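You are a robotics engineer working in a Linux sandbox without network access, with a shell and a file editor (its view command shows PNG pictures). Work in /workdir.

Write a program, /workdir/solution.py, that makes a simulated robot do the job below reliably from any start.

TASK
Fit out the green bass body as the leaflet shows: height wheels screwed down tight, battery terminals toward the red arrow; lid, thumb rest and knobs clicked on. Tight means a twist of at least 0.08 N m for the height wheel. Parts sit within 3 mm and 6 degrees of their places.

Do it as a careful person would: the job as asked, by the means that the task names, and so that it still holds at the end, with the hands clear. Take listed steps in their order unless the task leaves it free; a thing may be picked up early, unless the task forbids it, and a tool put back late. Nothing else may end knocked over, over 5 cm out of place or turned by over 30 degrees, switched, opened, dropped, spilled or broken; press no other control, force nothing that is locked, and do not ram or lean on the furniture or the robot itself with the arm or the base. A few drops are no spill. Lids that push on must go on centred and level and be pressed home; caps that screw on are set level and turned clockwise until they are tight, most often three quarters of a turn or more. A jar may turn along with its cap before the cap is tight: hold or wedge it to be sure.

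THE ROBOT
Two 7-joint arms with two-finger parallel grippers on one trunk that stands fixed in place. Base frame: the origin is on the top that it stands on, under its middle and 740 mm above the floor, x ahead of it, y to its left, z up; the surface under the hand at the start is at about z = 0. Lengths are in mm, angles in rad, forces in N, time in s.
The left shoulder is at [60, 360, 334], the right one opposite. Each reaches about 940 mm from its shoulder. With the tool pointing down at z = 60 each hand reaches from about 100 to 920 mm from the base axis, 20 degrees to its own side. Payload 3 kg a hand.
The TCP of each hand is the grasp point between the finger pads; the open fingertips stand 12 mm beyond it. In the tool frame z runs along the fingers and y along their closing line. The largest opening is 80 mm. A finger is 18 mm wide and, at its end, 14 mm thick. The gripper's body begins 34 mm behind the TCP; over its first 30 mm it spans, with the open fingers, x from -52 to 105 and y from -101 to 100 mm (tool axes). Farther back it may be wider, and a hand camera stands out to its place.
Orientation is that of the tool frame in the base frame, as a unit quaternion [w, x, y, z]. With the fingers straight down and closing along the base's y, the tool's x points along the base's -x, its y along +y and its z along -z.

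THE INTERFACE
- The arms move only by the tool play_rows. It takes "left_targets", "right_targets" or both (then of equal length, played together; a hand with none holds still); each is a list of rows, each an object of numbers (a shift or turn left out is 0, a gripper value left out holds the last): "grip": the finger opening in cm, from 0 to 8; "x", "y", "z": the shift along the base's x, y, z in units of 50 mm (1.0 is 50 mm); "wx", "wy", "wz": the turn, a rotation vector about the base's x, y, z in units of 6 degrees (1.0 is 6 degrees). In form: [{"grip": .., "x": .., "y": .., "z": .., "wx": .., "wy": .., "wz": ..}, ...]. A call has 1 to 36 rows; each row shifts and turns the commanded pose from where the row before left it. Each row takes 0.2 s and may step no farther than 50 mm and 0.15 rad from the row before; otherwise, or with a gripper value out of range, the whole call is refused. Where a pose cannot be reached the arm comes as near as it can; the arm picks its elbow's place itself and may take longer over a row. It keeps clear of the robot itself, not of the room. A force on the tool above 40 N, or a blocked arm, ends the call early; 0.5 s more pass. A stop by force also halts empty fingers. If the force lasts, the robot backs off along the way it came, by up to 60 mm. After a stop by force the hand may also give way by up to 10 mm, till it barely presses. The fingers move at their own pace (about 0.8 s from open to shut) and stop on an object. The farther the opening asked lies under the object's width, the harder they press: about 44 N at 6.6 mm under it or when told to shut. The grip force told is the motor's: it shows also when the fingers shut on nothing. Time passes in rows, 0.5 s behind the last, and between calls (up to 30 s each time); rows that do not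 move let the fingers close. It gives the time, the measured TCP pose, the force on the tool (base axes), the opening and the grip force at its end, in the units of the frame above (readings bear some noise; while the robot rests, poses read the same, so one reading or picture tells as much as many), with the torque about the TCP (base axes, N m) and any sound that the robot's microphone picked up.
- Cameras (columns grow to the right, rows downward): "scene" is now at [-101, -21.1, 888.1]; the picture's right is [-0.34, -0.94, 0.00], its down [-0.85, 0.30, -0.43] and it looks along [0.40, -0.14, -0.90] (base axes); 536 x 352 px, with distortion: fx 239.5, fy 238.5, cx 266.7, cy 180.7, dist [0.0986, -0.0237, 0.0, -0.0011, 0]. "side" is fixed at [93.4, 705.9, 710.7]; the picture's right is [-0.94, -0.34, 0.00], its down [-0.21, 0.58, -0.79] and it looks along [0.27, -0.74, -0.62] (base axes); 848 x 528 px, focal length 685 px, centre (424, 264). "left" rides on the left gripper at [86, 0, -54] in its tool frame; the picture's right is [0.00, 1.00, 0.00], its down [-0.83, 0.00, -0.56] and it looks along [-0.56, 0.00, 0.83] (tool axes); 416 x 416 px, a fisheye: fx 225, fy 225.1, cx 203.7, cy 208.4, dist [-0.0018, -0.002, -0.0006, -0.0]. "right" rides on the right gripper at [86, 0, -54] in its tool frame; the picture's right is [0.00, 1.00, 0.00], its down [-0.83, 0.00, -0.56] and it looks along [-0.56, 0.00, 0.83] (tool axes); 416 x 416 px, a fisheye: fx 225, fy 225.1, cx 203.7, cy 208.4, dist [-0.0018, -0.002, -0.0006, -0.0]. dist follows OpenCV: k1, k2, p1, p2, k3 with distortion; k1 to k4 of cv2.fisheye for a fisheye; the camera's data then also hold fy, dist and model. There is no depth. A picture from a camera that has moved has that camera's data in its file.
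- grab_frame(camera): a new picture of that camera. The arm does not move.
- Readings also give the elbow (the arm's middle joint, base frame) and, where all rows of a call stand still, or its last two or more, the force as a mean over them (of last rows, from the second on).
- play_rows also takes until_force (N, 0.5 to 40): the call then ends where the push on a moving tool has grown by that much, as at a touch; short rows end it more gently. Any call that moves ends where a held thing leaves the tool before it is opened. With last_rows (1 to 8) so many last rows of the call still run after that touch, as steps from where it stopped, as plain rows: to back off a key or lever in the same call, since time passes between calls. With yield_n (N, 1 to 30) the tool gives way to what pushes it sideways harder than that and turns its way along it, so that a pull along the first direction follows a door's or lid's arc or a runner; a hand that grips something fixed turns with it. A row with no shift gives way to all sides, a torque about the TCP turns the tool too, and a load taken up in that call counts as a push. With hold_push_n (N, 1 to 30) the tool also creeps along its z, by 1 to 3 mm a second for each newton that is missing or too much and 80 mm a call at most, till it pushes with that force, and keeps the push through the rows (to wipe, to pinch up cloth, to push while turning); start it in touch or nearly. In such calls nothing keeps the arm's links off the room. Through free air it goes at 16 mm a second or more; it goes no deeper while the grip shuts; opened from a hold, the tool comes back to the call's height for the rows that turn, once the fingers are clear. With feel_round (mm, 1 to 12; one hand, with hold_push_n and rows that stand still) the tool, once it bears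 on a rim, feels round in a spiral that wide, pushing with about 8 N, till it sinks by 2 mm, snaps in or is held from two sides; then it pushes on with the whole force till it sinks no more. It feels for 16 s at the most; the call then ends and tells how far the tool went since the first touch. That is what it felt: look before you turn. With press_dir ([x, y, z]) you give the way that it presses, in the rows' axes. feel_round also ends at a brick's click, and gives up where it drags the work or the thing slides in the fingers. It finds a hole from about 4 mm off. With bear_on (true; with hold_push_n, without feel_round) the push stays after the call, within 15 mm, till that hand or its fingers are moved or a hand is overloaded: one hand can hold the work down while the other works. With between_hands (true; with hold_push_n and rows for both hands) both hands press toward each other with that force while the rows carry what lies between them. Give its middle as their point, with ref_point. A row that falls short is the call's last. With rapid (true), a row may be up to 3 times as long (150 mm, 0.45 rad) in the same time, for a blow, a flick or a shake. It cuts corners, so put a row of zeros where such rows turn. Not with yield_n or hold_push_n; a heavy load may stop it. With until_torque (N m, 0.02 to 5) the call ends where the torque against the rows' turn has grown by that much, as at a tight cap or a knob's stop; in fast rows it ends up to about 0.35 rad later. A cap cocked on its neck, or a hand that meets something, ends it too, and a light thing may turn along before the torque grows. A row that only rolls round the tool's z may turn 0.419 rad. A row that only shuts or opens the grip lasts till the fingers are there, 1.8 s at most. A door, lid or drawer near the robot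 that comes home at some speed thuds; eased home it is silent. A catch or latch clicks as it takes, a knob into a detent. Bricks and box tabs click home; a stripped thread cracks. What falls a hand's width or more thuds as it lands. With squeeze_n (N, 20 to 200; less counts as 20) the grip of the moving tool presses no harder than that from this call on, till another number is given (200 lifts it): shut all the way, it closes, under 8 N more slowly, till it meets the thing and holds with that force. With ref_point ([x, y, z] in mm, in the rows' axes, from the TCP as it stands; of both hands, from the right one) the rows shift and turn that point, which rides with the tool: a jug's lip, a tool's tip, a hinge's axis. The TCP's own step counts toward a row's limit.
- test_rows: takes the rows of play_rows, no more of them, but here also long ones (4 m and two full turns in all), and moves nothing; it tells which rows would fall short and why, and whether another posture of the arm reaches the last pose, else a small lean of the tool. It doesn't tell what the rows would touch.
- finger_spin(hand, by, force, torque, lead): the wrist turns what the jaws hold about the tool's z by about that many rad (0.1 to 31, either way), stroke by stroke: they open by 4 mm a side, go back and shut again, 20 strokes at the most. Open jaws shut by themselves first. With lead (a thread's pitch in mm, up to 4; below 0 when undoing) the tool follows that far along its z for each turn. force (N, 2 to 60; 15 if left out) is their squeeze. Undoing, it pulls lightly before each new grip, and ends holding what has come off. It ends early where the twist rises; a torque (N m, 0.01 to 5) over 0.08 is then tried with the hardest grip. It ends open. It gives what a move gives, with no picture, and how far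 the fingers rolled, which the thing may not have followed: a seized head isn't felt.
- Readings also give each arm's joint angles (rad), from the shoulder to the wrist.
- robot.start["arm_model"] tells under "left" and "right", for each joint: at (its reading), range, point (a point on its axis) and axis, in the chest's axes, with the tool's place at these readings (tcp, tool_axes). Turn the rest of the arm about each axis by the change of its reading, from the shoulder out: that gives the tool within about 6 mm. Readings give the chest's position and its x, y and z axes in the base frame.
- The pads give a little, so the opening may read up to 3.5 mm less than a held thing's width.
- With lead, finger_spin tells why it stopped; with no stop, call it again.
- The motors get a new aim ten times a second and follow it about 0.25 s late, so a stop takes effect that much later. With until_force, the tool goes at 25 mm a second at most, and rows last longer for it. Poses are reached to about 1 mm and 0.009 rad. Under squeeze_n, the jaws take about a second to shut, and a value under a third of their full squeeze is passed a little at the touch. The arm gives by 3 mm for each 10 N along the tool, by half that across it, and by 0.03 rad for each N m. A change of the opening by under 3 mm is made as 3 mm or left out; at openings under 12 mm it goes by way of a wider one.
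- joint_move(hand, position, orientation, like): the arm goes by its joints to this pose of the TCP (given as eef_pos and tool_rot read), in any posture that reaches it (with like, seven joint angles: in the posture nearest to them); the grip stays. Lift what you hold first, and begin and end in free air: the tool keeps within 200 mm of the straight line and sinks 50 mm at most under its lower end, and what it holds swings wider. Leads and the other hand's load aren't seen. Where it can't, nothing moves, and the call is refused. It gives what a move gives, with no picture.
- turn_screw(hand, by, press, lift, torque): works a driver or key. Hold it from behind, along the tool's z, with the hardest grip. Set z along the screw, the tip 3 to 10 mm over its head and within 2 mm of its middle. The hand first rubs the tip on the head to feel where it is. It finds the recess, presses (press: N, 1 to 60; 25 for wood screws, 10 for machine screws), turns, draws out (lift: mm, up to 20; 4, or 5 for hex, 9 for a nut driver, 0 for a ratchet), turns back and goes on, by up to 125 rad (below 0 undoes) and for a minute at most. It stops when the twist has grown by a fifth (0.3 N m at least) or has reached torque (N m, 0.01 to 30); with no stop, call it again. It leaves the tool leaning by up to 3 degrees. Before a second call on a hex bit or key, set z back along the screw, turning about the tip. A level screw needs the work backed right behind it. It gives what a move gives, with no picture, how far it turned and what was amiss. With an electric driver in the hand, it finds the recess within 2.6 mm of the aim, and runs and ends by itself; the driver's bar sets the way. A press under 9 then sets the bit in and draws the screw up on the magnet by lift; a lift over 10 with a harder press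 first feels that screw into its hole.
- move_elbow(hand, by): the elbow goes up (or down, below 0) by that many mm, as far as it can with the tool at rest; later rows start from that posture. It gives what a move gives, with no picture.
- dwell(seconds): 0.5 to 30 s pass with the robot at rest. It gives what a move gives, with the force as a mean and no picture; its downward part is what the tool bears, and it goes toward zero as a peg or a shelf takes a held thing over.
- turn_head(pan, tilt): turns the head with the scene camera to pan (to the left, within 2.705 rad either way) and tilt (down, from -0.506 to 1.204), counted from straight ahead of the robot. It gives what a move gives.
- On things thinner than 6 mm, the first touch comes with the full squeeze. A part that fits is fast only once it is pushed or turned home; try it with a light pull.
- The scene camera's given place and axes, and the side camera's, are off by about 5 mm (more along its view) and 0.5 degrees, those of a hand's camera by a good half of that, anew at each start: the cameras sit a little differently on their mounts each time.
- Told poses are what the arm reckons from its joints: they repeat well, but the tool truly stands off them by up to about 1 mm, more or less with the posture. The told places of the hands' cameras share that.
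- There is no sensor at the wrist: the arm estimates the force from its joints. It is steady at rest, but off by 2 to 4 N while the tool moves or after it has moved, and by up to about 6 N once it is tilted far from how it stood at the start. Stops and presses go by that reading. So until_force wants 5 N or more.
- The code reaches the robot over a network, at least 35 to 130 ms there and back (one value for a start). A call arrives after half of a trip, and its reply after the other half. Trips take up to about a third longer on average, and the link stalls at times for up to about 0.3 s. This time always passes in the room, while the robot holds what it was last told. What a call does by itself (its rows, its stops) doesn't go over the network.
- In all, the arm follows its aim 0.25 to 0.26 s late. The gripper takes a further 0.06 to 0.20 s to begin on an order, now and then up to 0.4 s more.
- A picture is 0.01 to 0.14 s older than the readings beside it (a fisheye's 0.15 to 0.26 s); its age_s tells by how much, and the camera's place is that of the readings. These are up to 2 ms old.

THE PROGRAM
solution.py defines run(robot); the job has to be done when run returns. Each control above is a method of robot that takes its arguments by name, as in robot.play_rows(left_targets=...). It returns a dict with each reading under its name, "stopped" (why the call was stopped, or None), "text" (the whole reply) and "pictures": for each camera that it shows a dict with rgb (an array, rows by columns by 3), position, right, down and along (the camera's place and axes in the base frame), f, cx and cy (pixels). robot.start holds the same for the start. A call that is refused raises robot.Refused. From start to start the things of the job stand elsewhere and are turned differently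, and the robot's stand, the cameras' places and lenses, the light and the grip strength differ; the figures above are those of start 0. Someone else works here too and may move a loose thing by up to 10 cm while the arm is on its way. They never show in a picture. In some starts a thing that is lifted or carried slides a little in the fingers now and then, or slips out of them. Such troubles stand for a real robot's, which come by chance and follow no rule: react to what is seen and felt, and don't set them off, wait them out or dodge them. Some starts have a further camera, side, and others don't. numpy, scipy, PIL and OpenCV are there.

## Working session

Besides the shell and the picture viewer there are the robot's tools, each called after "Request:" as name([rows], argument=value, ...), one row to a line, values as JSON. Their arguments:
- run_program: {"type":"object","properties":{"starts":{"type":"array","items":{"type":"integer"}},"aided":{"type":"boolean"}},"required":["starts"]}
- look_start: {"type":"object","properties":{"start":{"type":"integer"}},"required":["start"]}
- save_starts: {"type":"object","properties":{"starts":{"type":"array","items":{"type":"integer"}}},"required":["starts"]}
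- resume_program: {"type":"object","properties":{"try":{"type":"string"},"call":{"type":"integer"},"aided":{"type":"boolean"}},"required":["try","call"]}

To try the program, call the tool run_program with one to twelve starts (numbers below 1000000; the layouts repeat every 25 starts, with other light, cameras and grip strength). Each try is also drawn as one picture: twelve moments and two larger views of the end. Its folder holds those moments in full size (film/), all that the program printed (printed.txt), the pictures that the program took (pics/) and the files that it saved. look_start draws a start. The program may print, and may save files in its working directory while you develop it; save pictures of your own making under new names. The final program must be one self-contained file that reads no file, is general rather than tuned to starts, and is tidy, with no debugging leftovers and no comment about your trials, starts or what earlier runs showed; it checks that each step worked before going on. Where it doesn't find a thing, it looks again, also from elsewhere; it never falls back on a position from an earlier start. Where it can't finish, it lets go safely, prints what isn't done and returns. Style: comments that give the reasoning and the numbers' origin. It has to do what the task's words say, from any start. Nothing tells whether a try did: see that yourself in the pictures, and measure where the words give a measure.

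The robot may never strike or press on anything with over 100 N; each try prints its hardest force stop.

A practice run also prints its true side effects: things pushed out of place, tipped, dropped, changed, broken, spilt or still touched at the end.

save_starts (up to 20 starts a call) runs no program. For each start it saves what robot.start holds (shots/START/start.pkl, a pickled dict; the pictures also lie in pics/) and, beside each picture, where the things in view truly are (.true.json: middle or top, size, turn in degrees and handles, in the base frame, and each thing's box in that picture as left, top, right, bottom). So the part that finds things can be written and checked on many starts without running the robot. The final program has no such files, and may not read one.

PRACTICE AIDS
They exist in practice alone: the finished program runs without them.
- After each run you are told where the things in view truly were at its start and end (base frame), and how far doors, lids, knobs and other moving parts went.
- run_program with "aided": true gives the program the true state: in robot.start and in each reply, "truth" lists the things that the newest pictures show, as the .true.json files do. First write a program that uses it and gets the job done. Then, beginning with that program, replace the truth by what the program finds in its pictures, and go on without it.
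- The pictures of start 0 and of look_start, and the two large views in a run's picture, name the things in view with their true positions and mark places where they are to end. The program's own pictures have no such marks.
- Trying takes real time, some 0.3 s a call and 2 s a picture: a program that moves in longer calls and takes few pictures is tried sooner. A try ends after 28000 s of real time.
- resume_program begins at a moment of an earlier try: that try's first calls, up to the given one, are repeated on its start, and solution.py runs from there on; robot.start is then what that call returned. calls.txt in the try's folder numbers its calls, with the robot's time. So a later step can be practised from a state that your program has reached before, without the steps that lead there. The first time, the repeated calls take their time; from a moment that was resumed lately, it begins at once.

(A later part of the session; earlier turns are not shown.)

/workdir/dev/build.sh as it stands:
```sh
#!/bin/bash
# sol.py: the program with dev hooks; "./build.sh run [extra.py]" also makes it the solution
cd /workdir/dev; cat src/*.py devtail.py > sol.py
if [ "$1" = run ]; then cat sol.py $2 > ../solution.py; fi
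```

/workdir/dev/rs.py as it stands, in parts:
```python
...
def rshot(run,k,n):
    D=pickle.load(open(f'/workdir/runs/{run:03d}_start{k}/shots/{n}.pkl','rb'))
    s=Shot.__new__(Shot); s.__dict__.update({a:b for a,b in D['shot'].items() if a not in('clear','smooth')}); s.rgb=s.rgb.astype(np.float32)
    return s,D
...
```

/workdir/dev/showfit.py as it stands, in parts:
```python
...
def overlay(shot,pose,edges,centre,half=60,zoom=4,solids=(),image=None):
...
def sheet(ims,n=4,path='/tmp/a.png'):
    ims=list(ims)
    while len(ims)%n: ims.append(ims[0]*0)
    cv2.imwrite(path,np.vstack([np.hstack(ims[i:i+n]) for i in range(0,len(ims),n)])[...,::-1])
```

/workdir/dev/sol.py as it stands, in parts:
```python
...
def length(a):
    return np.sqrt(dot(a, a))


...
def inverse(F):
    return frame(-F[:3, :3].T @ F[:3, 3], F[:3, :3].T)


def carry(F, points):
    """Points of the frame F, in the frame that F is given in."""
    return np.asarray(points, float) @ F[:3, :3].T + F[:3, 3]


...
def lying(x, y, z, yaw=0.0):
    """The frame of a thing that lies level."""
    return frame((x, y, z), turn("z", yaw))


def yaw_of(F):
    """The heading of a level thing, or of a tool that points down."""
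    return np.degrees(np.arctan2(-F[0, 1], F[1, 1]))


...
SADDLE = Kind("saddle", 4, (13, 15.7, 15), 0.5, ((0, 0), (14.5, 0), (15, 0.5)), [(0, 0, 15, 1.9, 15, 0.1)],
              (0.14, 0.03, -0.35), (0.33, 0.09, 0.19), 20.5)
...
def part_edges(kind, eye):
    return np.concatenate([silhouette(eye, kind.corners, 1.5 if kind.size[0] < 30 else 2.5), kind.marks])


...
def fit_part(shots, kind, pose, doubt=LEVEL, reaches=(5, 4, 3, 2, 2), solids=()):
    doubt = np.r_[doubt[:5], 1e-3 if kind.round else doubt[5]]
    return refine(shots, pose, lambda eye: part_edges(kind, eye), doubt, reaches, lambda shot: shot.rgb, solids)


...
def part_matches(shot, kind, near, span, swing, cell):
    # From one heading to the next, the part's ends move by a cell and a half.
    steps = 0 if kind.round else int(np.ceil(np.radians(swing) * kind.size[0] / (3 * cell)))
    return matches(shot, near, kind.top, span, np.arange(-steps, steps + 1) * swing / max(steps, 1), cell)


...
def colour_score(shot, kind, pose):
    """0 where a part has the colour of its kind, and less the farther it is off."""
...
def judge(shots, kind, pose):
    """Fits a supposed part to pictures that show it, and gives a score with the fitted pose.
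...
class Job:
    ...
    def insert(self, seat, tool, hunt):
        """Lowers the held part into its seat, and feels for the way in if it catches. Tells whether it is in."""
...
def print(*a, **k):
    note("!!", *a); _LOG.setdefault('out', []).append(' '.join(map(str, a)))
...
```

```bash
cd /workdir; cat dev/src/10_base.py; cat dev/rs.py; cat dev/showfit.py
```

```text
HANDS = ("left", "right")
OTHER = {"left": "right", "right": "left"}
UP = np.array([0.0, 0.0, 1.0])


class Trouble(Exception):
    """A step did not work out; the text says which and how."""


class NoWay(Trouble):
    """An arm can't get to a pose; nothing has been touched."""


# ---------------------------------------------------------------- frames

def dot(a, b):
    return (a * b).sum(-1)


def length(a):
    return np.sqrt(dot(a, a))


def unit(a):
    return a / np.maximum(length(a), 1e-9)[..., None]


def wrap(degrees, period=360.0):
    return (degrees + period / 2) % period - period / 2


def frame(place=(0, 0, 0), axes=None):
    F = np.eye(4)
    F[:3, 3] = place
    if axes is not None:
        F[:3, :3] = axes
    return F


def inverse(F):
    return frame(-F[:3, :3].T @ F[:3, 3], F[:3, :3].T)


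def carry(F, points):
    """Points of the frame F, in the frame that F is given in."""
    return np.asarray(points, float) @ F[:3, :3].T + F[:3, 3]


def turn(axis, degrees):
    return Rotation.from_euler(axis, degrees, degrees=True).as_matrix()


def lying(x, y, z, yaw=0.0):
    """The frame of a thing that lies level."""
    return frame((x, y, z), turn("z", yaw))


def yaw_of(F):
    """The heading of a level thing, or of a tool that points down."""
    return np.degrees(np.arctan2(-F[0, 1], F[1, 1]))


def tool_at(place, yaw, lean=0.0, roll=0.0):
    """A tool pose. The fingers point down and the camera looks toward yaw. lean swings the
    fingertips that way, about the closing line, which lowers the camera; roll tips that line."""
    return frame(place, turn("z", yaw) @ turn("y", -lean) @ turn("x", roll) @ np.diag([-1.0, 1, -1]))


def shifted(F, by):
    return frame(F[:3, 3] + by, F[:3, :3])


def corner_gap(a, b):
    """The distance from the solid behind two faces that meet squarely, given the distances from these."""
    return np.hypot(np.maximum(a, 0), np.maximum(b, 0)) + np.minimum(np.maximum(a, b), 0)


def box_gap(points, low, high):
    over = np.maximum(np.asarray(low, float) - points, points - np.asarray(high, float))
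    return length(np.maximum(over, 0)) + np.minimum(over.max(-1), 0)


def carry_all(frames, points):
    return np.einsum("nij,mj->nmi", frames[:, :3, :3], points) + frames[:, None, :3, 3]


def nudged(F, step):
    """F after a shift (mm) and a turn (rad) in its own axes."""
    return F @ frame(step[:3], Rotation.from_rotvec(step[3:]).as_matrix())


# ---------------------------------------------------------------- cameras

# A hand's camera in its tool frame (columns: right, down, along), as the robot's data give it.
MOUNT = frame((86.2, 0, -54.1), np.array([[0, -0.8266, -0.5628], [1, 0, 0], [0, -0.5628, 0.8266]]))
FREE_VIEW = np.array([0, -np.sin(0.3), np.cos(0.3)])  # the middle of what the fingers leave free of its picture


class Shot:
    """A picture with its lens and with the pose that the robot tells for the camera."""

    def __init__(self, picture, hand=None, opening=80.0):
        self.hand, self.opening, self.screens = hand, opening, []
        self.rgb = np.asarray(picture["rgb"], np.float32)
        self.focal = np.array([picture["f"], picture.get("fy", picture["f"])])
        self.centre = np.array([picture["cx"], picture["cy"]])
        self.dist = np.r_[picture.get("dist", []), np.zeros(5)]
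        self.fisheye = picture.get("model") == "fisheye"
        u, _, vt = np.linalg.svd(np.array([picture[k] for k in ("right", "down", "along")], float).T)
        self.pose = frame(picture["position"], u @ vt)
        self.tool = self.pose @ inverse(MOUNT)

    def pixels(self, seen):
        """Where points given in the camera's axes show in the picture."""
        x, y, z = np.moveaxis(seen, -1, 0)
        k = self.dist
        if self.fisheye:
            r = np.hypot(x, y) + 1e-9
            t = np.arctan2(r, z)
            s = t * t
            gain = t * (1 + s * (k[0] + s * (k[1] + s * (k[2] + s * k[3])))) / r
            a, b = x * gain, y * gain
        else:
            a, b = x / np.maximum(z, 1), y / np.maximum(z, 1)
            s = np.minimum(a * a + b * b, 3)
            gain = 1 + s * (k[0] + s * (k[1] + s * k[4]))
            a, b = (a * gain + 2 * k[2] * a * b + k[3] * (s + 2 * a * a),
                    b * gain + 2 * k[3] * a * b + k[2] * (s + 2 * b * b))
        return np.stack([a, b], -1) * self.focal + self.centre

    def project(self, points):
        return self.pixels(carry(inverse(self.pose), points))

    def colours(self, points):
        return sample(self.rgb, self.project(points))

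    @property
    def eye(self):
        return self.pose[:3, 3]

    @property
    def aim(self):
        """The point of the table in the middle of what the fingers leave free."""
        ray = self.pose[:3, :3] @ FREE_VIEW
        return self.eye - ray * self.eye[2] / ray[2]

    def unscreened(self):
        """The same picture, with the held part counted as something to be seen."""
        shot = copy(self)
        shot.screens = []
        shot.clear = clear_pixels(shot)
        return shot

    @cached_property
    def clear(self):
        return clear_pixels(self)

    @cached_property
    def smooth(self):
        return cv2.GaussianBlur(np.log(self.rgb + 15), (0, 0), 0.7)


def sample(image, uv, method=cv2.INTER_LINEAR):
    grid = uv.astype(np.float32).reshape(-1, uv.shape[-2], 2)
    values = cv2.remap(image, grid, None, method)
    return values.reshape(uv.shape[:-1] + image.shape[2:])


def plane(xs, ys, z):
    """A level grid of points: rows go by x, columns by y."""
    X, Y = np.meshgrid(xs, ys, indexing="ij")
    return np.stack([X, Y, np.full(X.shape, float(z))], -1)


def in_view(seen):
    """Whether points in a hand camera's axes lie in its picture, short of the fingers."""
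    r = np.hypot(seen[..., 0], seen[..., 1]) + 1e-9
    angle = np.arctan2(r, seen[..., 2])
    across, along = seen[..., 0] / r * angle, seen[..., 1] / r * angle
    # The frame ends 0.9 rad off the axis, the lens at 1.05, and the fingertips stand 0.24 rad below
    # the axis; each is taken with a margin for the mount's play.
    return (angle < 1.0) & (np.abs(across) < 0.87) & (along > -0.89) & (along < 0.2)


# ---------------------------------------------------------------- the arms' kinematics

# Link lengths and joint ranges as robot.start["arm_model"] gives them. The left arm counts its
# four rolling joints the other way round.
SHOULDER = {"left": np.array([60.0, 360, 334]), "right": np.array([60.0, -360, 334])}
MIRROR = {"left": np.array([-1.0, 1, -1, 1, -1, 1, -1]), "right": np.ones(7)}
JOINT_MIN = np.array([-2.862, -1.728, -2.862, 0.105, -2.862, -0.576, -3.648])
JOINT_MAX = np.array([2.862, 1.728, 2.862, 3.037, 2.862, 3.124, 2.077])
UPPER_ARM, FOREARM, ELBOW_SET, WRIST_SET, WRIST_TO_TCP = 316.0, 384.0, 82.5, 88.0, 207.0


def spin(v, axis, angle):
    c, s = np.cos(angle)[..., None], np.sin(angle)[..., None]
    return v * c + np.cross(axis, v) * s + axis * dot(axis, v)[..., None] * (1 - c)


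def angle_about(a, b, axis):
    return np.arctan2(dot(np.cross(a, b), axis), dot(a, b))


def arm_shape(hand, joints):
    """For rows of joint angles: the tool frames, and the centres of the spheres of ARM_RADII."""
    q = (np.atleast_2d(joints) * MIRROR[hand]).T
    axis2 = np.stack([-np.sin(q[0]), np.cos(q[0]), 0 * q[0]], -1)
    upper = spin(UP + 0 * axis2, axis2, q[1])
    axis4 = spin(axis2, upper, q[2])
    fore = spin(upper, axis4, q[3])
    axis6 = spin(axis4, fore, q[4])
    z = spin(fore, axis6, q[5])
    out = np.cross(z, axis6)
    x = spin(-out, z, q[6])
    shoulder = SHOULDER[hand]
    elbow = shoulder + UPPER_ARM * upper + ELBOW_SET * np.cross(axis4, upper)
    wrist = elbow - ELBOW_SET * np.cross(axis4, fore) + FOREARM * fore
    flange = wrist + WRIST_SET * out
    tools = np.tile(np.eye(4), (len(z), 1, 1))
    tools[:, :3] = np.stack([x, np.cross(z, x), z, flange + WRIST_TO_TCP * z], -1)
    spheres = [shoulder + 70 * axis2, shoulder - 70 * axis2,
               shoulder + 100 * upper, shoulder + 180 * upper, shoulder + 260 * upper,
               elbow + 55 * axis4, elbow - 55 * axis4, wrist - 320 * fore, wrist - 250 * fore,
               wrist - 180 * fore + 30 * axis6, wrist - 120 * fore + 70 * axis6,
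               wrist - 60 * fore + 78 * axis6, wrist + 78 * axis6, wrist + 25 * axis6,
               wrist, flange - 45 * z, flange]
    return tools, np.stack(spheres, 1)


# Spheres that cover the links from the shoulder to the wrist, sized from pictures of the arms.
ARM_RADII = np.array([60, 60, 58, 58, 58, 58, 58, 56, 56, 50, 40, 42, 52, 52, 48, 47, 47.0])
LOWER_ARM = slice(9, None)


def postures(hand, tool, count=120):
    """All joint angles that give this tool pose, for `count` readings of the last joint."""
    x, z = tool[:3, 0], tool[:3, 2]
    q7 = np.linspace(-np.pi, np.pi, count, endpoint=False)
    out = spin(np.tile(-x, (count, 1)), z, -q7)
    axis6 = np.cross(out, z)
    reach = tool[:3, 3] - WRIST_TO_TCP * z - WRIST_SET * out - SHOULDER[hand]
    span, reach = length(reach), unit(reach)
    a, b = np.hypot(UPPER_ARM, ELBOW_SET), np.hypot(FOREARM, ELBOW_SET)
    kink_a, kink_b = np.arctan(ELBOW_SET / UPPER_ARM), np.arctan(ELBOW_SET / FOREARM)
    found = []
    with np.errstate(invalid="ignore", divide="ignore"):
        # The triangle of shoulder, elbow and wrist gives the elbow's bend and the angle between
        # the forearm and the line of reach. The forearm also stands square to the sixth axis.
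        q4 = np.pi - np.arccos((a * a + b * b - span ** 2) / (2 * a * b)) + kink_a + kink_b
        cone = np.arccos((b * b + span ** 2 - a * a) / (2 * b * span)) + kink_b
        side = np.cross(axis6, reach)
        swing = np.arccos(np.cos(cone) / length(side))
        side = unit(side)
        for way in (1, -1):
            fore = spin(np.cross(side, axis6), axis6, way * swing)
            axis4 = unit(np.cross(reach, fore))
            upper = spin(fore, axis4, -q4)
            for over in (1, -1):
                q1 = np.arctan2(over * upper[:, 1], over * upper[:, 0])
                axis2 = np.stack([-np.sin(q1), np.cos(q1), 0 * q1], -1)
                found.append(np.stack([q1, over * np.arccos(np.clip(upper[:, 2], -1, 1)),
                                       angle_about(axis2, axis4, upper), q4, angle_about(axis4, axis6, fore),
                                       angle_about(fore, z, axis6), q7], -1))
        q = np.concatenate(found) * MIRROR[hand]
        q[:, 6] -= 2 * np.pi * (q[:, 6] > JOINT_MAX[6])
        return q[((q > JOINT_MIN + 0.04) & (q < JOINT_MAX - 0.04)).all(1)]
"""load shots saved by devtail"""
import sys,pickle,glob,re; sys.path.insert(0,'/workdir/dev')
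from showfit import *
def rshot(run,k,n):
    D=pickle.load(open(f'/workdir/runs/{run:03d}_start{k}/shots/{n}.pkl','rb'))
    s=Shot.__new__(Shot); s.__dict__.update({a:b for a,b in D['shot'].items() if a not in('clear','smooth')}); s.rgb=s.rgb.astype(np.float32)
    return s,D
def notes(run,k): return open(f'/workdir/runs/{run:03d}_start{k}/notes.txt').read().split('\n')
def crop(shot,centre,half=50,zoom=4):
    c=shot.project(np.array([centre]))[0]
    M=np.array([[-zoom,0,zoom*(half+c[0])],[0,-zoom,zoom*(half+c[1])]])
    im=cv2.warpAffine(shot.rgb,M,(2*half*zoom,2*half*zoom),flags=cv2.INTER_CUBIC)
    return np.clip(255*(np.maximum(im,0)/np.percentile(im,99.5))**.8,0,255).astype(np.uint8)
from builtins import print
import sys,pickle; sys.path.insert(0,'/workdir/dev')
import sol
from sol import *
from harness import *
KIND={k.name:k for k in sol.__dict__.values() if isinstance(k,Kind)}
def overlay(shot,pose,edges,centre,half=60,zoom=4,solids=(),image=None):
    uv,across,_=in_picture(shot,pose,edges); c=shot.project(np.array([centre]))[0]
    M=np.array([[-zoom,0,zoom*(half+c[0])],[0,-zoom,zoom*(half+c[1])]])
    im=cv2.warpAffine(shot.rgb,M,(2*half*zoom,2*half*zoom),flags=cv2.INTER_CUBIC)
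    im=np.clip(255*(np.maximum(im,0)/np.percentile(im,99.5))**.8,0,255).astype(np.uint8)
    clear=clear_pixels(shot,solids); ok=sample(clear,uv,cv2.INTER_NEAREST)>0
    off,st=find_edges(shot.rgb if image is None else image,uv,across,2)
    for u,o,f,t in zip(uv,ok,off,st):
        if o:
            p=M@np.r_[u,1]; cv2.circle(im,(int(p[0]*8),int(p[1]*8)),10,(0,255,0) if abs(f)<.5 and t>4 else (255,0,255),-1,cv2.LINE_AA,shift=3)
    return im
def sheet(ims,n=4,path='/tmp/a.png'):
    ims=list(ims)
    while len(ims)%n: ims.append(ims[0]*0)
    cv2.imwrite(path,np.vstack([np.hstack(ims[i:i+n]) for i in range(0,len(ims),n)])[...,::-1])
```

```bash
cd /workdir; grep -n "== " runs/020_start61/notes.txt | head -30; sed -n '/== 7 /,/== 11 /p' runs/020_start61/notes.txt | cut -c1-190 | grep -v "body \|bridge \|down " | head -90
```

```text
1:[149 t=236 s34] == 0 pad things 19
10:[176 t=275 s38] == 1 pad things 19
23:[220 t=340 s43] == 2 pickup things 19
32:[249 t=377 s48] == 3 pickup things 19
45:[294 t=445 s54] == 4 height wheel things 19
58:[330 t=629 s59] == 5 height wheel things 19
71:[362 t=788 s64] == 6 bridge things 19
80:[389 t=823 s69] == 7 saddle things 19
90:[418 t=860 s74] == 8 saddle things 19
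112:[507 t=989 s85] == 9 saddle things 19
130:[568 t=1070 s94] == 10 saddle things 19
144:[608 t=1122 s100] == 11 thumb rest things 19
158:[658 t=1186 s106] == 12 tailpiece things 19
167:[686 t=1226 s111] == 13 battery things 19
177:[712 t=1262 s115] == 14 lid things 19
188:[743 t=1299 s120] == 15 black knob things 19
198:[776 t=1338 s125] == 16 black knob things 19
208:[807 t=1377 s130] == 17 chrome knob things 19
219:[843 t=1425 s135] == 18 chrome knob things 19
[389 t=823 s69] == 7 saddle things 19
[389 t=823 s69] plan saddle [267. 310.] right plain cost 1.8 yaw -99 lean -0 open 30
[395 t=832 s70] find_again saddle 1.21 [-0.53  0.58] -2.40
[399 t=836 s71] find_again saddle 1.19 [ 0.19 -0.23] 0.86
[401 t=839 s71] grip saddle 15.00 41.10
[413 t=855 s73] in at [-0.29 -0.29] yaw 179.88
[418 t=860 s74] SEATED saddle [-0.   -0.34  0.04] 0.39 0.71
[418 t=860 s74] == 8 saddle things 19
[418 t=860 s74] plan saddle [560. 116.] left drag [ 0. 55.  0.] cost 4.6 yaw -105 lean 28 open 80
[425 t=870 s75] find_again saddle 0.65 [1.66 2.09] 14.02
[425 t=870 s75] !! saddle: the saddle is no longer where it was
[430 t=880 s76] plan saddle [559. 116.] right drag [-14.  53.   0.] cost 5.2 yaw -105 lean 28 open 80
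[441 t=896 s77] find_again saddle 0.81 [ 0.99 -0.29] -3.61
[448 t=908 s77] RESYNC [ -3.78  -9.26 -18.34]
[450 t=909 s78] dragged saddle 0.85 [-13.93  53.21   0.  ] [-13.67  54.1    0.  ] 13.16
[450 t=909 s78] !! saddle: the saddle is no longer where it was
[461 t=925 s79] plan saddle [546. 169.] right awkward cost 4.8 yaw 147 lean -38 open 27
[469 t=938 s80] find_again saddle 1.41 [1.96 1.08] 0.43
[473 t=944 s80] grip saddle 11.90 41.10
[477 t=952 s80] set [414.66 177.36] 0.35
[479 t=954 s80] plan saddle [417. 176.] left plain cost 0.5 yaw 58 lean 0 open 30
[486 t=965 s81] find_again saddle 1.16 [-0.55 -0.95] -1.10
[490 t=968 s82] find_again saddle 1.28 [0.01 0.05] 0.68
[492 t=971 s82] grip saddle 15.00 40.90
[502 t=984 s84] in at [-0.24 -0.12] yaw 0.22
[507 t=989 s85] SEATED saddle [ 0.4   0.33 -0.07] -0.79 0.69
[507 t=989 s85] == 9 saddle things 19
[507 t=989 s85] plan saddle [613. 150.] left drag [-47.  28.   0.] cost 5.2 yaw -0 lean 28 open 80
[511 t=994 s86] find_again saddle 0.85 [0.1 0.2] -2.05
[520 t=1007 s87] dragged saddle 0.84 [-47.47  27.78   0.  ] [-46.76  27.11  -0.  ] 0.74
[520 t=1007 s87] !! saddle: the saddle is no longer where it was
[524 t=1011 s88] plan saddle [566. 178.] left awkward cost 5.4 yaw 120 lean -38 open 27
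[528 t=1017 s89] find_again saddle 1.34 [ 0.05 -0.09] 0.86
[532 t=1023 s89] grip saddle 11.90 40.60
[540 t=1036 s89] set [515.88 278.11] 0.45
[542 t=1039 s89] plan saddle [518. 275.] left plain cost 0.6 yaw 31 lean 0 open 30
[547 t=1046 s90] find_again saddle 1.10 [0.56 0.74] -0.38
[551 t=1049 s91] find_again saddle 1.27 [ 0.26 -0.04] 0.85
[553 t=1052 s91] grip saddle 15.00 40.90
[563 t=1065 s93] in at [0.   0.11] yaw 0.22
[568 t=1070 s94] SEATED saddle [-0.12  0.29 -0.07] -0.00 0.65
[568 t=1070 s94] == 10 saddle things 19
[568 t=1070 s94] plan saddle [465. 114.] left awkward cost 5.8 yaw -50 lean 19 open 27
[572 t=1074 s95] find_again saddle 1.10 [ 0.29 -0.47] 0.78
[576 t=1081 s95] grip saddle 11.90 41.20
[580 t=1089 s95] set [417.05 154.86] 0.17
[582 t=1092 s95] plan saddle [417. 156.] left plain cost 0.6 yaw 11 lean -0 open 30
[587 t=1098 s96] find_again saddle 1.20 [0.15 1.  ] 1.45
[591 t=1101 s97] find_again saddle 1.30 [0.3  0.08] -0.20
[593 t=1104 s97] grip saddle 15.00 40.80
[603 t=1116 s99] in at [0.01 0.13] yaw 0.19
[608 t=1122 s100] SEATED saddle [-0.06  0.68 -0.06] -0.80 0.74
[608 t=1122 s100] == 11 thumb rest things 19
```

```bash
cd /workdir; cat dev/src/35_find.py; sed -n '440,450p' runs/020_start61/spy.txt | cut -c1-420
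```

```text
# ---------------------------------------------------------------- finding things

def find_body(shot):
    """The body's frame to some 5 mm, from its three copper-coloured cavities in the green."""
    cell = 2.0
    xs, ys = np.arange(60, 640, cell), np.arange(-520, 520, cell)
    top = shot.colours(plane(xs, ys, BODY_TOP)) + 5
    redness = np.clip((top[..., 0] - top[..., 1]) / (top[..., 0] + top[..., 1]), -0.15, 0.25)
    patch = plane(np.arange(-90, 91) * cell, np.arange(-90, 91) * cell, 0)
    best = (-1.0, None)
    for yaw in range(-30, 31, 2):
        p = patch @ turn("z", yaw)
        inside = np.minimum.reduce([box_gap(p, (x - a / 2, y - b / 2, -99), (x + a / 2, y + b / 2, 99))
                                    for x, y, a, b in CAVITIES])
        near = (inside < 24).astype(np.float32)
        pattern = (inside < 0) - np.float32((inside < 0).sum() / near.sum()) * near
        match = cv2.matchTemplate(redness, pattern / np.float32((inside < 0).sum()), cv2.TM_CCORR)
        _, score, _, (j, i) = cv2.minMaxLoc(match)
        if score > best[0]:
            best = (score, lying(xs[i + 90], ys[j + 90], 0, yaw))
    return best


def find_leaflet(shot, body):
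    """How far the leaflet stands off the body's middle, from the steps at its two white sides."""
    ys = np.arange(-420.0, 420)
    up = np.linspace(0.05, 0.95, 40)[:, None, None]
    points = LEAFLET_FOOT + up * (LEAFLET_TOP - LEAFLET_FOOT) + ys[:, None] * np.array([0, 1, 0])
    white = np.log(shot.colours(carry(body, points))[..., 2] + 5)
    step = np.median(white[:, 10:] - white[:, :-10], 0)
    width = int(2 * LEAFLET_HALF)
    both = np.minimum(step[:-width], -step[width:]) + 0.3 * (step[:-width] - step[width:])
    return both.max(), ys[both.argmax() + 5] + LEAFLET_HALF


def fit_leaflet(shots, body, middle):
    """Trues that up with the hands' pictures, on the sides of its face and of the sheet that it stands on."""
    edges = np.array([(LEAFLET_FOOT + part * span + (0, side * LEAFLET_HALF, 1), unit(span), (0, side, 0))
                      for span in (0.4 * (LEAFLET_TOP - LEAFLET_FOOT), np.array([150.0, 0, 0]))
                      for part in np.linspace(0.03, 1, 36) for side in (1, -1)])
    fits = [refine(shots, body @ lying(0, middle + by, 0), lambda eye: edges, (3, 6, 0.1, 1e-4, 1e-4, 1e-4),
                   (4, 3, 2), lambda shot: shot.rgb) for by in range(-16, 17, 4)]
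    pose, share = max(fits, key=lambda fit: fit[1])
    return share, (inverse(body) @ pose)[1, 3]


def matches(shot, near, edges, span, yaws, cell):
    """Yields the fits of level edges within `span` of the frame `near`: score and pose, the best first.

    The picture is drawn flat onto the edges' plane, and each edge in it becomes a complex number
    of twice its direction, so that dark on light counts the same as light on dark."""
    points, normals = edges[:, 0] @ [1, 1j, 0], edges[:, 2] @ [1, 1j, 0]
    size = cv2.getOptimalDFTSize(int(2 * (span + np.abs(points).max()) / cell) + 6)
    at = (np.arange(size) - size // 2) * cell
    uv = shot.project(carry(near, plane(at, at, edges[0, 0, 2])))
    flat = sample(shot.smooth, uv)
    lines = (((cv2.Sobel(flat, -1, 0, 1) + 1j * cv2.Sobel(flat, -1, 1, 0)) / 8) ** 2).mean(-1)
    # Wood grain changes the brightness by some 2 % a millimetre, the edge of a part by 6 % or more.
    lines *= sample(shot.clear, uv, cv2.INTER_NEAREST) / (np.abs(lines) + (0.03 * cell) ** 2)
    spectrum = fft.fft2(lines.astype(np.complex64))
    best, best_yaw = np.full((size, size), -1, np.float32), np.zeros((size, size))
    for yaw in yaws:
        swing = np.exp(1j * np.radians(yaw))
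        pattern, p = np.zeros((size, size), np.complex64), points * swing / cell
        np.add.at(pattern, (np.round(p.real).astype(int), np.round(p.imag).astype(int)), (normals * swing) ** 2)
        score = fft.ifft2(spectrum * fft.fft2(pattern).conj()).real / len(points)
        best_yaw[score > best] = yaw
        best = np.maximum(best, score)
    best[np.hypot(*np.meshgrid(at, at)) > span] = -1
    while True:
        _, score, _, (j, i) = cv2.minMaxLoc(best)
        yield score, near @ lying(at[i], at[j], 0, best_yaw[i, j])
        cv2.circle(best, (j, i), int((0.3 * np.abs(points).max() + 4) / cell), -1, -1)


def part_matches(shot, kind, near, span, swing, cell):
    # From one heading to the next, the part's ends move by a cell and a half.
    steps = 0 if kind.round else int(np.ceil(np.radians(swing) * kind.size[0] / (3 * cell)))
    return matches(shot, near, kind.top, span, np.arange(-steps, steps + 1) * swing / max(steps, 1), cell)


def tint(colours):
    """The brightness, redness and blueness of the median of some colours, as logarithms."""
    red, green, blue = np.log(np.median(colours.reshape(-1, 3), 0) + 8)
    return np.array([green, red - green, blue - green])


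def top_colours(shot, kind, pose):
    return shot.colours(carry(pose, plane(np.linspace(-0.38, 0.38, 15) * kind.size[0],
                                          np.linspace(-0.33, 0.33, 9) * kind.size[1], kind.shoulder)))


def colour_score(shot, kind, pose):
    """0 where a part has the colour of its kind, and less the farther it is off."""
    wood = shot.colours(carry(pose, rim(0, 0, 0, kind.size[0] + 24, kind.size[1] + 24, 12)[:, 0]))
    top = top_colours(shot, kind, pose)
    off = length((tint(top) - tint(wood) - kind.colour) / kind.spread)
    score = -0.04 * max(off ** 2 - 3, 0)
    if kind is CHROME_KNOB:
        # Chrome mirrors the wood, so its outline is faint; but its dome always shows a lamp's glint.
        score += 0.45 * np.clip((np.log(top[..., 2].max() + 8) - np.log(np.median(top[..., 2]) + 8)) / 0.5 - 0.4, -0.4, 1)
    return score


def red_end_ahead(shots, pose):
    """The battery's pose, turned so that its x points to the red band by the terminals."""
    tops = [top_colours(shot, BATTERY, pose) for shot in shots]
    return pose if sum(tint(top[-3:])[1] - tint(top[:3])[1] for top in tops) > 0 else pose @ lying(0, 0, 0, 180)


def shows(shot, room, kind, pose):
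    """Whether a picture shows nearly all of a part's top, and from near enough."""
    points = carry(pose, kind.top[::3, 0])
    clear = (sample(shot.clear, shot.project(points), cv2.INTER_NEAREST) > 0) & room.sight(shot.eye, points, shot.links)
    return clear.mean() > 0.8 and length(shot.eye - pose[:3, 3]) < 370


SURE, DOUBTFUL = 0.95, 0.6  # parts score 1.0 to 1.8; shadows, knots and corners stay under 0.8


def judge(shots, kind, pose):
    """Fits a supposed part to pictures that show it, and gives a score with the fitted pose.

    The score adds up the share of the edges that lie where they should, how well those of the top
    run along the model's, and the colour. It is a little lower the fewer the pictures are."""
    pose, _ = fit_part(shots, kind, pose, reaches=(4, 3, 2, 2))
    scores = []
    for shot in shots:
        own, share = fit_part([shot], kind, pose, (0.7, 0.7, 0.3, 1e-3, 1e-3, 0.02), (2, 2))
        scores.append(share + next(part_matches(shot, kind, own, 1.5, 0, 1.0))[0] + colour_score(shot, kind, own))
    return np.mean(scores) - 0.15 / len(shots), red_end_ahead(shots, pose) if kind is BATTERY else pose


def sightings(shots, room, kind):
    """What may be parts of one kind on the free table: score and thing, the best first."""
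    guesses = []
    for shot in shots:
        near = lying(*(shot.eye + shot.aim)[:2] / 2, 0, yaw_of(room.body))
        for score, pose in islice(part_matches(shot, kind, near, 1.1 * shot.eye[2], 90, 1.5), 60):
            if score < 0.25:
                break
            if (room.open_table(pose[:3, 3]) and colour_score(shot, kind, pose) > -0.8
                    and room.things_gap(pose[:3, 3] + UP) > 4):
                guesses.append((score, pose))
    found, tried = [], []
    for _, pose in sorted(guesses, key=lambda guess: -guess[0]):
        if len(tried) < 30 and all(length((pose - other)[:3, 3]) > 3 for other in tried):
            tried.append(pose)
            showing = [shot for shot in shots if shows(shot, room, kind, pose)]
            if showing:
                score, pose = judge(showing, kind, pose)
                found.append((score, Thing(kind, pose)))
    return sorted(found, key=lambda sighting: -sighting[0])
440 t=896.5 dwell {'seconds': 0.6} -> pos [514.7, 147.0, 80.2] F [-0.1, -1.2, 0.4] w 80.1 g 0.1 
441 t=896.5 grab_frame {'camera': 'right'} ->  
442 t=896.5 test_rows {'right_targets': '7 rows {"x": -0.006, "y": -0.062, "z": -0.246, "wy": 0.0, "wz": -0.301}'} ->  every row is in reach
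443 t=897.6 play_rows {'right_targets': '1 rows {"x": 0.058, "y": 0.074, "z": 0.004, "wx": -0.0, "wy": 0.0, "wz": -0.602, "grip": 8.0}'} -> pos [516.9, 150.0, 80.4] F [0.5, -1.0, 0.6] w 80.1 g 0.1 right joints allow a turn about the tool's z of: [5.76, -0.175]
444 t=900.9 play_rows {'right_targets': '13 rows {"x": -0.01, "y": -0.03, "z": -0.072}', 'until_force': 10} -> pos [510.4, 130.7, 33.3] F [0.7, -0.6, 0.4] w 80.1 g 0.0 right joints allow a turn about the tool's z of: [5.934, -0.349]
445 t=902.1 play_rows {'right_targets': '3 rows {"z": -0.04}'} -> pos [511.4, 131.5, 29.5] F [-1.5, -1.9, 6.0] w 79.8 g 0.1 right joints allow a turn about the tool's z of: [5.934, -0.349]
446 t=905.5 play_rows {'right_targets': '14 rows {"x": -0.02, "y": 0.076}'} -> pos [497.5, 183.6, 29.1] F [1.2, -1.1, 5.8] w 80.1 g 0.1 right joints allow a turn about the tool's z of: [5.585, -0.175]
447 t=906.8 play_rows {'right_targets': '3 rows {"z": 0.094}'} -> pos [496.8, 184.0, 41.1] F [0.1, -0.7, 0.8] w 80.1 g 0.1 right joints allow a turn about the tool's z of: [5.585, -0.175]
448 t=907.8 play_rows {'right_targets': '3 rows {"x": 0.036, "y": 0.104, "z": 0.206, "grip": 8.0}'} -> pos [498.5, 190.2, 53.4] F [0.7, -0.8, 1.1] w 80.1 g 0.0 right hand out of reach, approached as far as the arm can: row 2 (row 2: the arm is stretched; short by 9.0 mm and 0.0 rad) | right joints allow a turn about the tool's z of: [5.585, -0.175]
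449 t=909.0 dwell {'seconds': 0.6} -> pos [498.4, 189.9, 53.4] F [0.8, -0.5, 1.1] w 80.1 g 0.1 
450 t=909.0 grab_frame {'camera': 'right'} ->  
```

```bash
cd /workdir; cat dev/src/30_fit.py
```

```text
# ---------------------------------------------------------------- fitting models to edges

def contour(eye, corners):
    """The corners of a convex solid that make up its outline from the eye, in their order."""
    rays = corners - eye
    ahead = unit(rays.mean(0))
    across = unit(np.cross(ahead, (0.31, 0.95, 0.02)))
    flat = rays @ np.array([across, np.cross(ahead, across)]).T / np.maximum(rays @ ahead, 1)[:, None]
    return corners[cv2.convexHull((1000 * flat).astype(np.float32), returnPoints=False)[:, 0]]


def silhouette(eye, corners, step=2.0):
    """Samples along that outline: point, tangent, outward normal."""
    chain = contour(eye, corners)
    links = np.roll(chain, -1, 0) - chain
    # Links are counted by the length that they show, so those that point at the eye get no samples.
    ends = np.cumsum(length(np.cross(links, unit(chain - eye))))
    at = np.arange(step / 2, ends[-1], step)
    k = np.searchsorted(ends, at)
    points = chain[k] + links[k] * (1 - (ends[k] - at) / np.diff(ends, prepend=0)[k])[:, None]
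    normals = unit(np.cross(links[k], points - eye))
    normals *= np.sign(dot(normals, points - corners.mean(0)))[:, None]
    return np.stack([points, unit(links[k]), normals], 1)


def fingers(shot):
    """Both fingers as convex solids: the pad's end, and the carrier that flares out above it."""
    half = shot.opening / 2
    sections = (((0, 13.5, 12), (0, 15, -8)), ((9, 15, -5), (14, 26, -22), (12, 26, -40)))
    return [carry(shot.tool, [(x, side * (half + y), z) for *ys, z in section for y in ys for x in (-9.5, 9.5)])
            for section in sections for side in (1, -1)]


def clear_pixels(shot, solids=(), margin=2):
    """Where a hand camera's picture shows the room: inside the lens, and off the hand and the solids."""
    rows, columns = np.indices(shot.rgb.shape[:2])
    a, b = (columns - shot.centre[0]) / shot.focal[0], (rows - shot.centre[1]) / shot.focal[1]
    # The lens ends 1.05 rad off its axis. The gripper's body hides what lies below an arc that is
    # 0.74 rad from the axis in the middle; the mount's play moves that by up to 0.04 rad.
    clear = ((np.hypot(a, b) < 1.03) & (b < 0.69 - 0.26 * a * a)).astype(np.uint8)
    for corners in fingers(shot) + shot.screens + list(solids):
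        outline = shot.project(silhouette(shot.eye, corners, 3)[:, 0])
        cv2.fillPoly(clear, [np.round(outline * 8).astype(np.int32)], 0, shift=3)
    return cv2.erode(clear, np.ones((2 * margin + 1,) * 2, np.uint8), borderValue=0)


def in_picture(shot, pose, edges):
    """Pixels of edge samples, the edges' normals there, and how a step of the pose moves them."""
    view = inverse(shot.pose) @ pose
    points, tangents, normals = np.moveaxis(edges, 1, 0)
    uv = shot.pixels(carry(view, points))
    rate = np.stack([shot.pixels(carry(view, points + 0.01 * axis)) - uv for axis in np.eye(3)], 1) / 0.01
    along = unit(np.einsum("ni,nij->nj", tangents, rate))
    across = along[:, ::-1] * [1, -1]
    slope = np.einsum("nij,nj->ni", rate, across)
    sign = np.where(dot(slope, normals) < 0, -1, 1)[:, None]
    return uv, across * sign, np.c_[slope, np.cross(points, slope)] * sign


def find_edges(image, uv, across, reach):
    """The offset and strength of the best edge near each pixel. In a one-channel image only steps
    upward count, in a coloured one all."""
    at = np.arange(-reach - 1.5, reach + 1.51, 0.5)
    line = uv[:, None] + at[:, None] * across[:, None]
    aside = across[:, None, ::-1] * [0.8, -0.8]
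    profile = sum(sample(image, line + k * aside, cv2.INTER_CUBIC) for k in (-1, 0, 1)) / 3
    step = (profile[:, 3:] + profile[:, 2:-1] - profile[:, 1:-2] - profile[:, :-3]) / 2
    step, at = (length(step) if step.ndim == 3 else step), (at[3:] + at[:-3]) / 2
    peaks = step[:, 1:-1] * ((step[:, 1:-1] >= step[:, 2:]) & (step[:, 1:-1] > step[:, :-2]))
    k, i = (peaks * np.exp(-(at[1:-1] / reach) ** 2)).argmax(1) + 1, np.arange(len(uv))
    before, top, after = step[i, k - 1], step[i, k], step[i, k + 1]
    offset = at[k] + np.clip(0.25 * (before - after) / np.minimum(before - 2 * top + after, -1e-6), -0.5, 0.5)
    return offset, np.maximum(peaks[i, k - 1], 0)


def measure(shot, image, clear, pose, edges, reach):
    """For the edge samples that show: their points, Jacobian, offsets (px) and trust (0 to 1)."""
    uv, across, jacobian = in_picture(shot, pose, edges)
    shown = sample(clear, uv, cv2.INTER_NEAREST) > 0
    if not shown.any():
        return np.zeros((0, 3)), np.zeros((0, 6)), np.zeros(0), np.zeros(0)
    offset, strength = find_edges(image, uv[shown], across[shown], reach)
    # The pictures' grain makes steps of 2 to 3 grey levels.
    full = 5 if image.ndim == 2 else 12
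    trust = np.minimum(strength / full, 1) ** 2 * np.maximum(1 - (offset / max(0.8 * reach, 1.3)) ** 2, 0) ** 2
    return edges[shown, 0], jacobian[shown], offset, trust


EDGE_NOISE = 0.35  # px, the scatter of the edges round a fitted model


def body_edges(eye):
    """The rims of the cavities and the outlines of the pins and nuts, all with green on their outer side."""
    edges = [BODY_RIMS]
    for corners in BODY_PINS:
        outline = silhouette(eye, corners, 1.5)
        # A pin's foot lies in its own shadow.
        edges.append(outline[outline[:, 0, 2] > BODY_TOP + 4])
    for nut, shaft in zip(NUTS, SHAFTS):
        outline = silhouette(eye, nut, 1.0)
        rays = unit(eye - outline[:, 0])
        sight = outline[:, None, 0] + np.arange(0, 25, 2.0)[:, None] * rays[:, None]
        edges.append(outline[pin_gap(sight, *shaft).min(1) > 0.8])
    return np.concatenate(edges)


BODY_RIMS = np.concatenate([rim(x, y, BODY_TOP, a, b, 4, 2.5) for x, y, a, b in CAVITIES + (NECK_POCKET,)])
BODY_RIMS = BODY_RIMS[BODY_RIMS[:, 0, 1] > -160]
BODY_PINS = [solid(d, d, d / 2, ((BODY_TOP, 0), (BODY_TOP + h, 0)), x, y) for x, y, d, h in POSTS + STUDS + THUMB_PINS]
# From above, a shaft lies within the outline of its nut, which is 12 mm across the flats.
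NUTS = [np.array([turn("z", 60 * k)[:, 0] * 6.93 + (x, y, BODY_TOP + z) for k in range(6) for z in (0, 2)])
        for x, y, _, _ in SHAFTS]


def greenness(shot):
    return shot.rgb[..., 1] - shot.rgb[..., 0]


def calibrate(shots, body):
    """Finds the body, and how the camera really sits on its hand, from views of it from all sides."""
    mount, drift = MOUNT, np.zeros(12)
    # What is known beforehand: the body lies level and 45 mm high, the mount is right to 3 mm and 0.4 degrees.
    doubt = np.array([20, 20, 0.3, 1e-3, 1e-3, 0.05, 4, 4, 4, 0.01, 0.01, 0.01])
    masks = [clear_pixels(shot, margin=8) for shot in shots]
    for reach in (14, 12, 8, 6, 4, 3, 2, 2):
        normal, pull, trusts = np.diag(doubt ** -2.0), -drift / doubt ** 2, []
        for shot, clear in zip(shots, masks):
            shot.pose = shot.tool @ mount
            camera = inverse(body) @ shot.pose
            _, jacobian, offset, trust = measure(shot, greenness(shot), clear, body, body_edges(camera[:3, 3]), reach)
            axes, shift, twist = camera[:3, :3], jacobian[:, :3], jacobian[:, 3:]
            jacobian = np.c_[jacobian, -shift @ axes, (np.cross(camera[:3, 3], shift) - twist) @ axes]
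            # The edges of one view share the arm's error, so ten of them count as one.
            weighted = jacobian.T * trust / (10 * EDGE_NOISE ** 2)
            normal, pull = normal + weighted @ jacobian, pull + weighted @ offset
            trusts.append(trust)
        step = np.linalg.solve(normal, pull)
        body, mount, drift = nudged(body, step[:6]), nudged(mount, step[6:]), drift + step
    return body, mount, min(trust.mean() for trust in trusts)


def refine(shots, pose, edges_of, doubt, reaches, image_of, solids=(), weight_of=None):
    """Fits a pose to the edges in some pictures. Gives it with the share of the edges that was found."""
    doubt, drift = np.array(doubt, float), np.zeros(6)
    views = [(shot, image_of(shot), clear_pixels(shot, solids) if len(solids) else shot.clear) for shot in shots]
    for reach in reaches:
        normal, pull, found, count = np.diag(doubt ** -2.0), -drift / doubt ** 2, 0.0, 8.0
        for shot, image, clear in views:
            points, jacobian, offset, trust = measure(shot, image, clear, pose,
                                                      edges_of(carry(inverse(pose), shot.eye)), reach)
            weight = np.ones(len(points)) if weight_of is None else weight_of(points)
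            weighted = jacobian.T * trust * weight / (3 * EDGE_NOISE ** 2)
            normal, pull = normal + weighted @ jacobian, pull + weighted @ offset
            found, count = found + trust @ weight, count + weight.sum()
        step = np.linalg.solve(normal, pull)
        pose, drift = nudged(pose, step), drift + step
    return pose, found / count


def part_edges(kind, eye):
    return np.concatenate([silhouette(eye, kind.corners, 1.5 if kind.size[0] < 30 else 2.5), kind.marks])


LEVEL = (3, 3, 1e-3, 1e-3, 1e-3, 0.15)  # a part that rests on a known surface can only shift and turn


def fit_part(shots, kind, pose, doubt=LEVEL, reaches=(5, 4, 3, 2, 2), solids=()):
    doubt = np.r_[doubt[:5], 1e-3 if kind.round else doubt[5]]
    return refine(shots, pose, lambda eye: part_edges(kind, eye), doubt, reaches, lambda shot: shot.rgb, solids)


def fit_body(shots, body, spot, solids):
    """The body's frame, trued up on the edges round one spot of it."""
    return refine(shots, body, body_edges, (3, 3, 0.3, 1e-3, 1e-3, 0.01), (8, 6, 4, 3, 2, 2), greenness, solids,
                  lambda points: 1 / (1 + (length(points[:, :2] - spot[:2]) / 50) ** 2) ** 2)


def fit_held(shot, kind, in_hand, doubt, reaches):
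    """Fits a part that shows between the fingers. Gives its frame in the tool's, and the share found."""
    pose, share = refine([shot], shot.tool @ in_hand, lambda eye: np.concatenate([part_edges(kind, eye), kind.brim]),
                         (*doubt, 1e-3, 1e-3, 1e-3 if kind.round else 0.01), reaches, lambda shot: shot.rgb)
    return inverse(shot.tool) @ pose, share


def slide_in_hand(shot, kind, seen):
    """How far a held part has slid down since it showed at `seen` in the tool's frame."""
    fits = [fit_held(shot, kind, seen @ lying(0, 0, -by), (0.05, 0.3, 0.5), (2, 2)) for by in np.arange(0, 8, 0.75)]
    now, share = max(fits, key=lambda fit: fit[1])
    slide = -(inverse(seen) @ now)[2, 3]
    # Edges behind the part make up a little of the share, and the light moves its own by up to 1 mm.
    return slide if share > fits[0][1] + 0.08 and slide > 1.2 else 0.0
```

```bash
cd /workdir/dev; ./build.sh; cat > /tmp/v1.py <<'E'
import sys; sys.path.insert(0,'/workdir/dev')
from rs import *
ims=[]
for n,p in ((75,(560,116)),(77,(559,116)),(78,(546,169)),(86,(613,150)),(87,(566,178)),(80,(546,169))):
    s,D=rshot(20,61,n)
    t=min(D['truth'],key=lambda t:np.hypot(t['centre'][0]-p[0],t['centre'][1]-p[1]))
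    print(n,t['name'],t['centre'],t.get('yaw'),[k for k in t])
    best=None
    for sc,g in islice(part_matches(s,SADDLE,lying(t['centre'][0],t['centre'][1],0),8,90,1.0),3):
        sc2,pose=judge([s],SADDLE,g)
        own,share=fit_part([s],SADDLE,pose,(0.7,0.7,0.3,1e-3,1e-3,0.02),(2,2))
        r=(sc2,pose,share,next(part_matches(s,SADDLE,own,1.5,0,1.0))[0],colour_score(s,SADDLE,own))
        if best is None or r[0]>best[0]: best=r
    print('  ',best[0],best[1][:2,3],yaw_of(best[1]),best[2:], 'dist',length(s.eye-best[1][:3,3]))
    ims.append(overlay(s,best[1],part_edges(SADDLE,carry(inverse(best[1]),s.eye)),best[1][:3,3]+[0,0,8],half=45,zoom=4))
sheet(ims,3)
E
python3 /tmp/v1.py
```

```text
75 saddle [560.0, 116.0, 8.0] 148.0 ['name', 'centre', 'size', 'yaw', 'tilt', 'foot_top_z']
   0.7037340102073001 [559.29 116.54] 60.50569413667734 (np.float64(0.4344948766108799), 0.4192391335964203, -0.0) dist 160.21596372650714
77 saddle [560.0, 116.0, 8.0] 148.0 ['name', 'centre', 'size', 'yaw', 'tilt', 'foot_top_z']
   0.802062920267923 [559.27 118.  ] 64.08639296877051 (np.float64(0.4617387806728913), 0.49032413959503174, -0.0) dist 160.59002412193666
78 saddle [546.0, 169.0, 8.0] 148.0 ['name', 'centre', 'size', 'yaw', 'tilt', 'foot_top_z']
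   0.8427429912643196 [546.43 170.26] 58.908955593443785 (np.float64(0.41631940584943317), 0.5764235854148865, -0.0) dist 137.5774132284735
86 saddle [613.0, 150.0, 8.0] -59.0 ['name', 'centre', 'size', 'yaw', 'tilt', 'foot_top_z']
   0.78485156870401 [612.87 150.63] 26.67037169625122 (np.float64(0.4604565618089446), 0.4743950068950653, -0.0) dist 157.48443164426752
87 saddle [566.0, 178.0, 8.0] -58.0 ['name', 'centre', 'size', 'yaw', 'tilt', 'foot_top_z']
   0.8426617722852917 [566.3  177.87] 31.999652585952756 (np.float64(0.3776115756376477), 0.615050196647644, -0.0) dist 149.4245221239261
80 saddle [546.0, 169.0, 8.0] 148.0 ['name', 'centre', 'size', 'yaw', 'tilt', 'foot_top_z']
   1.4135380108718498 [545.8  170.89] 57.99799307104922 (np.float64(0.7346345742110831), 0.8289034366607666, -0.0) dist 167.19688076601685
```

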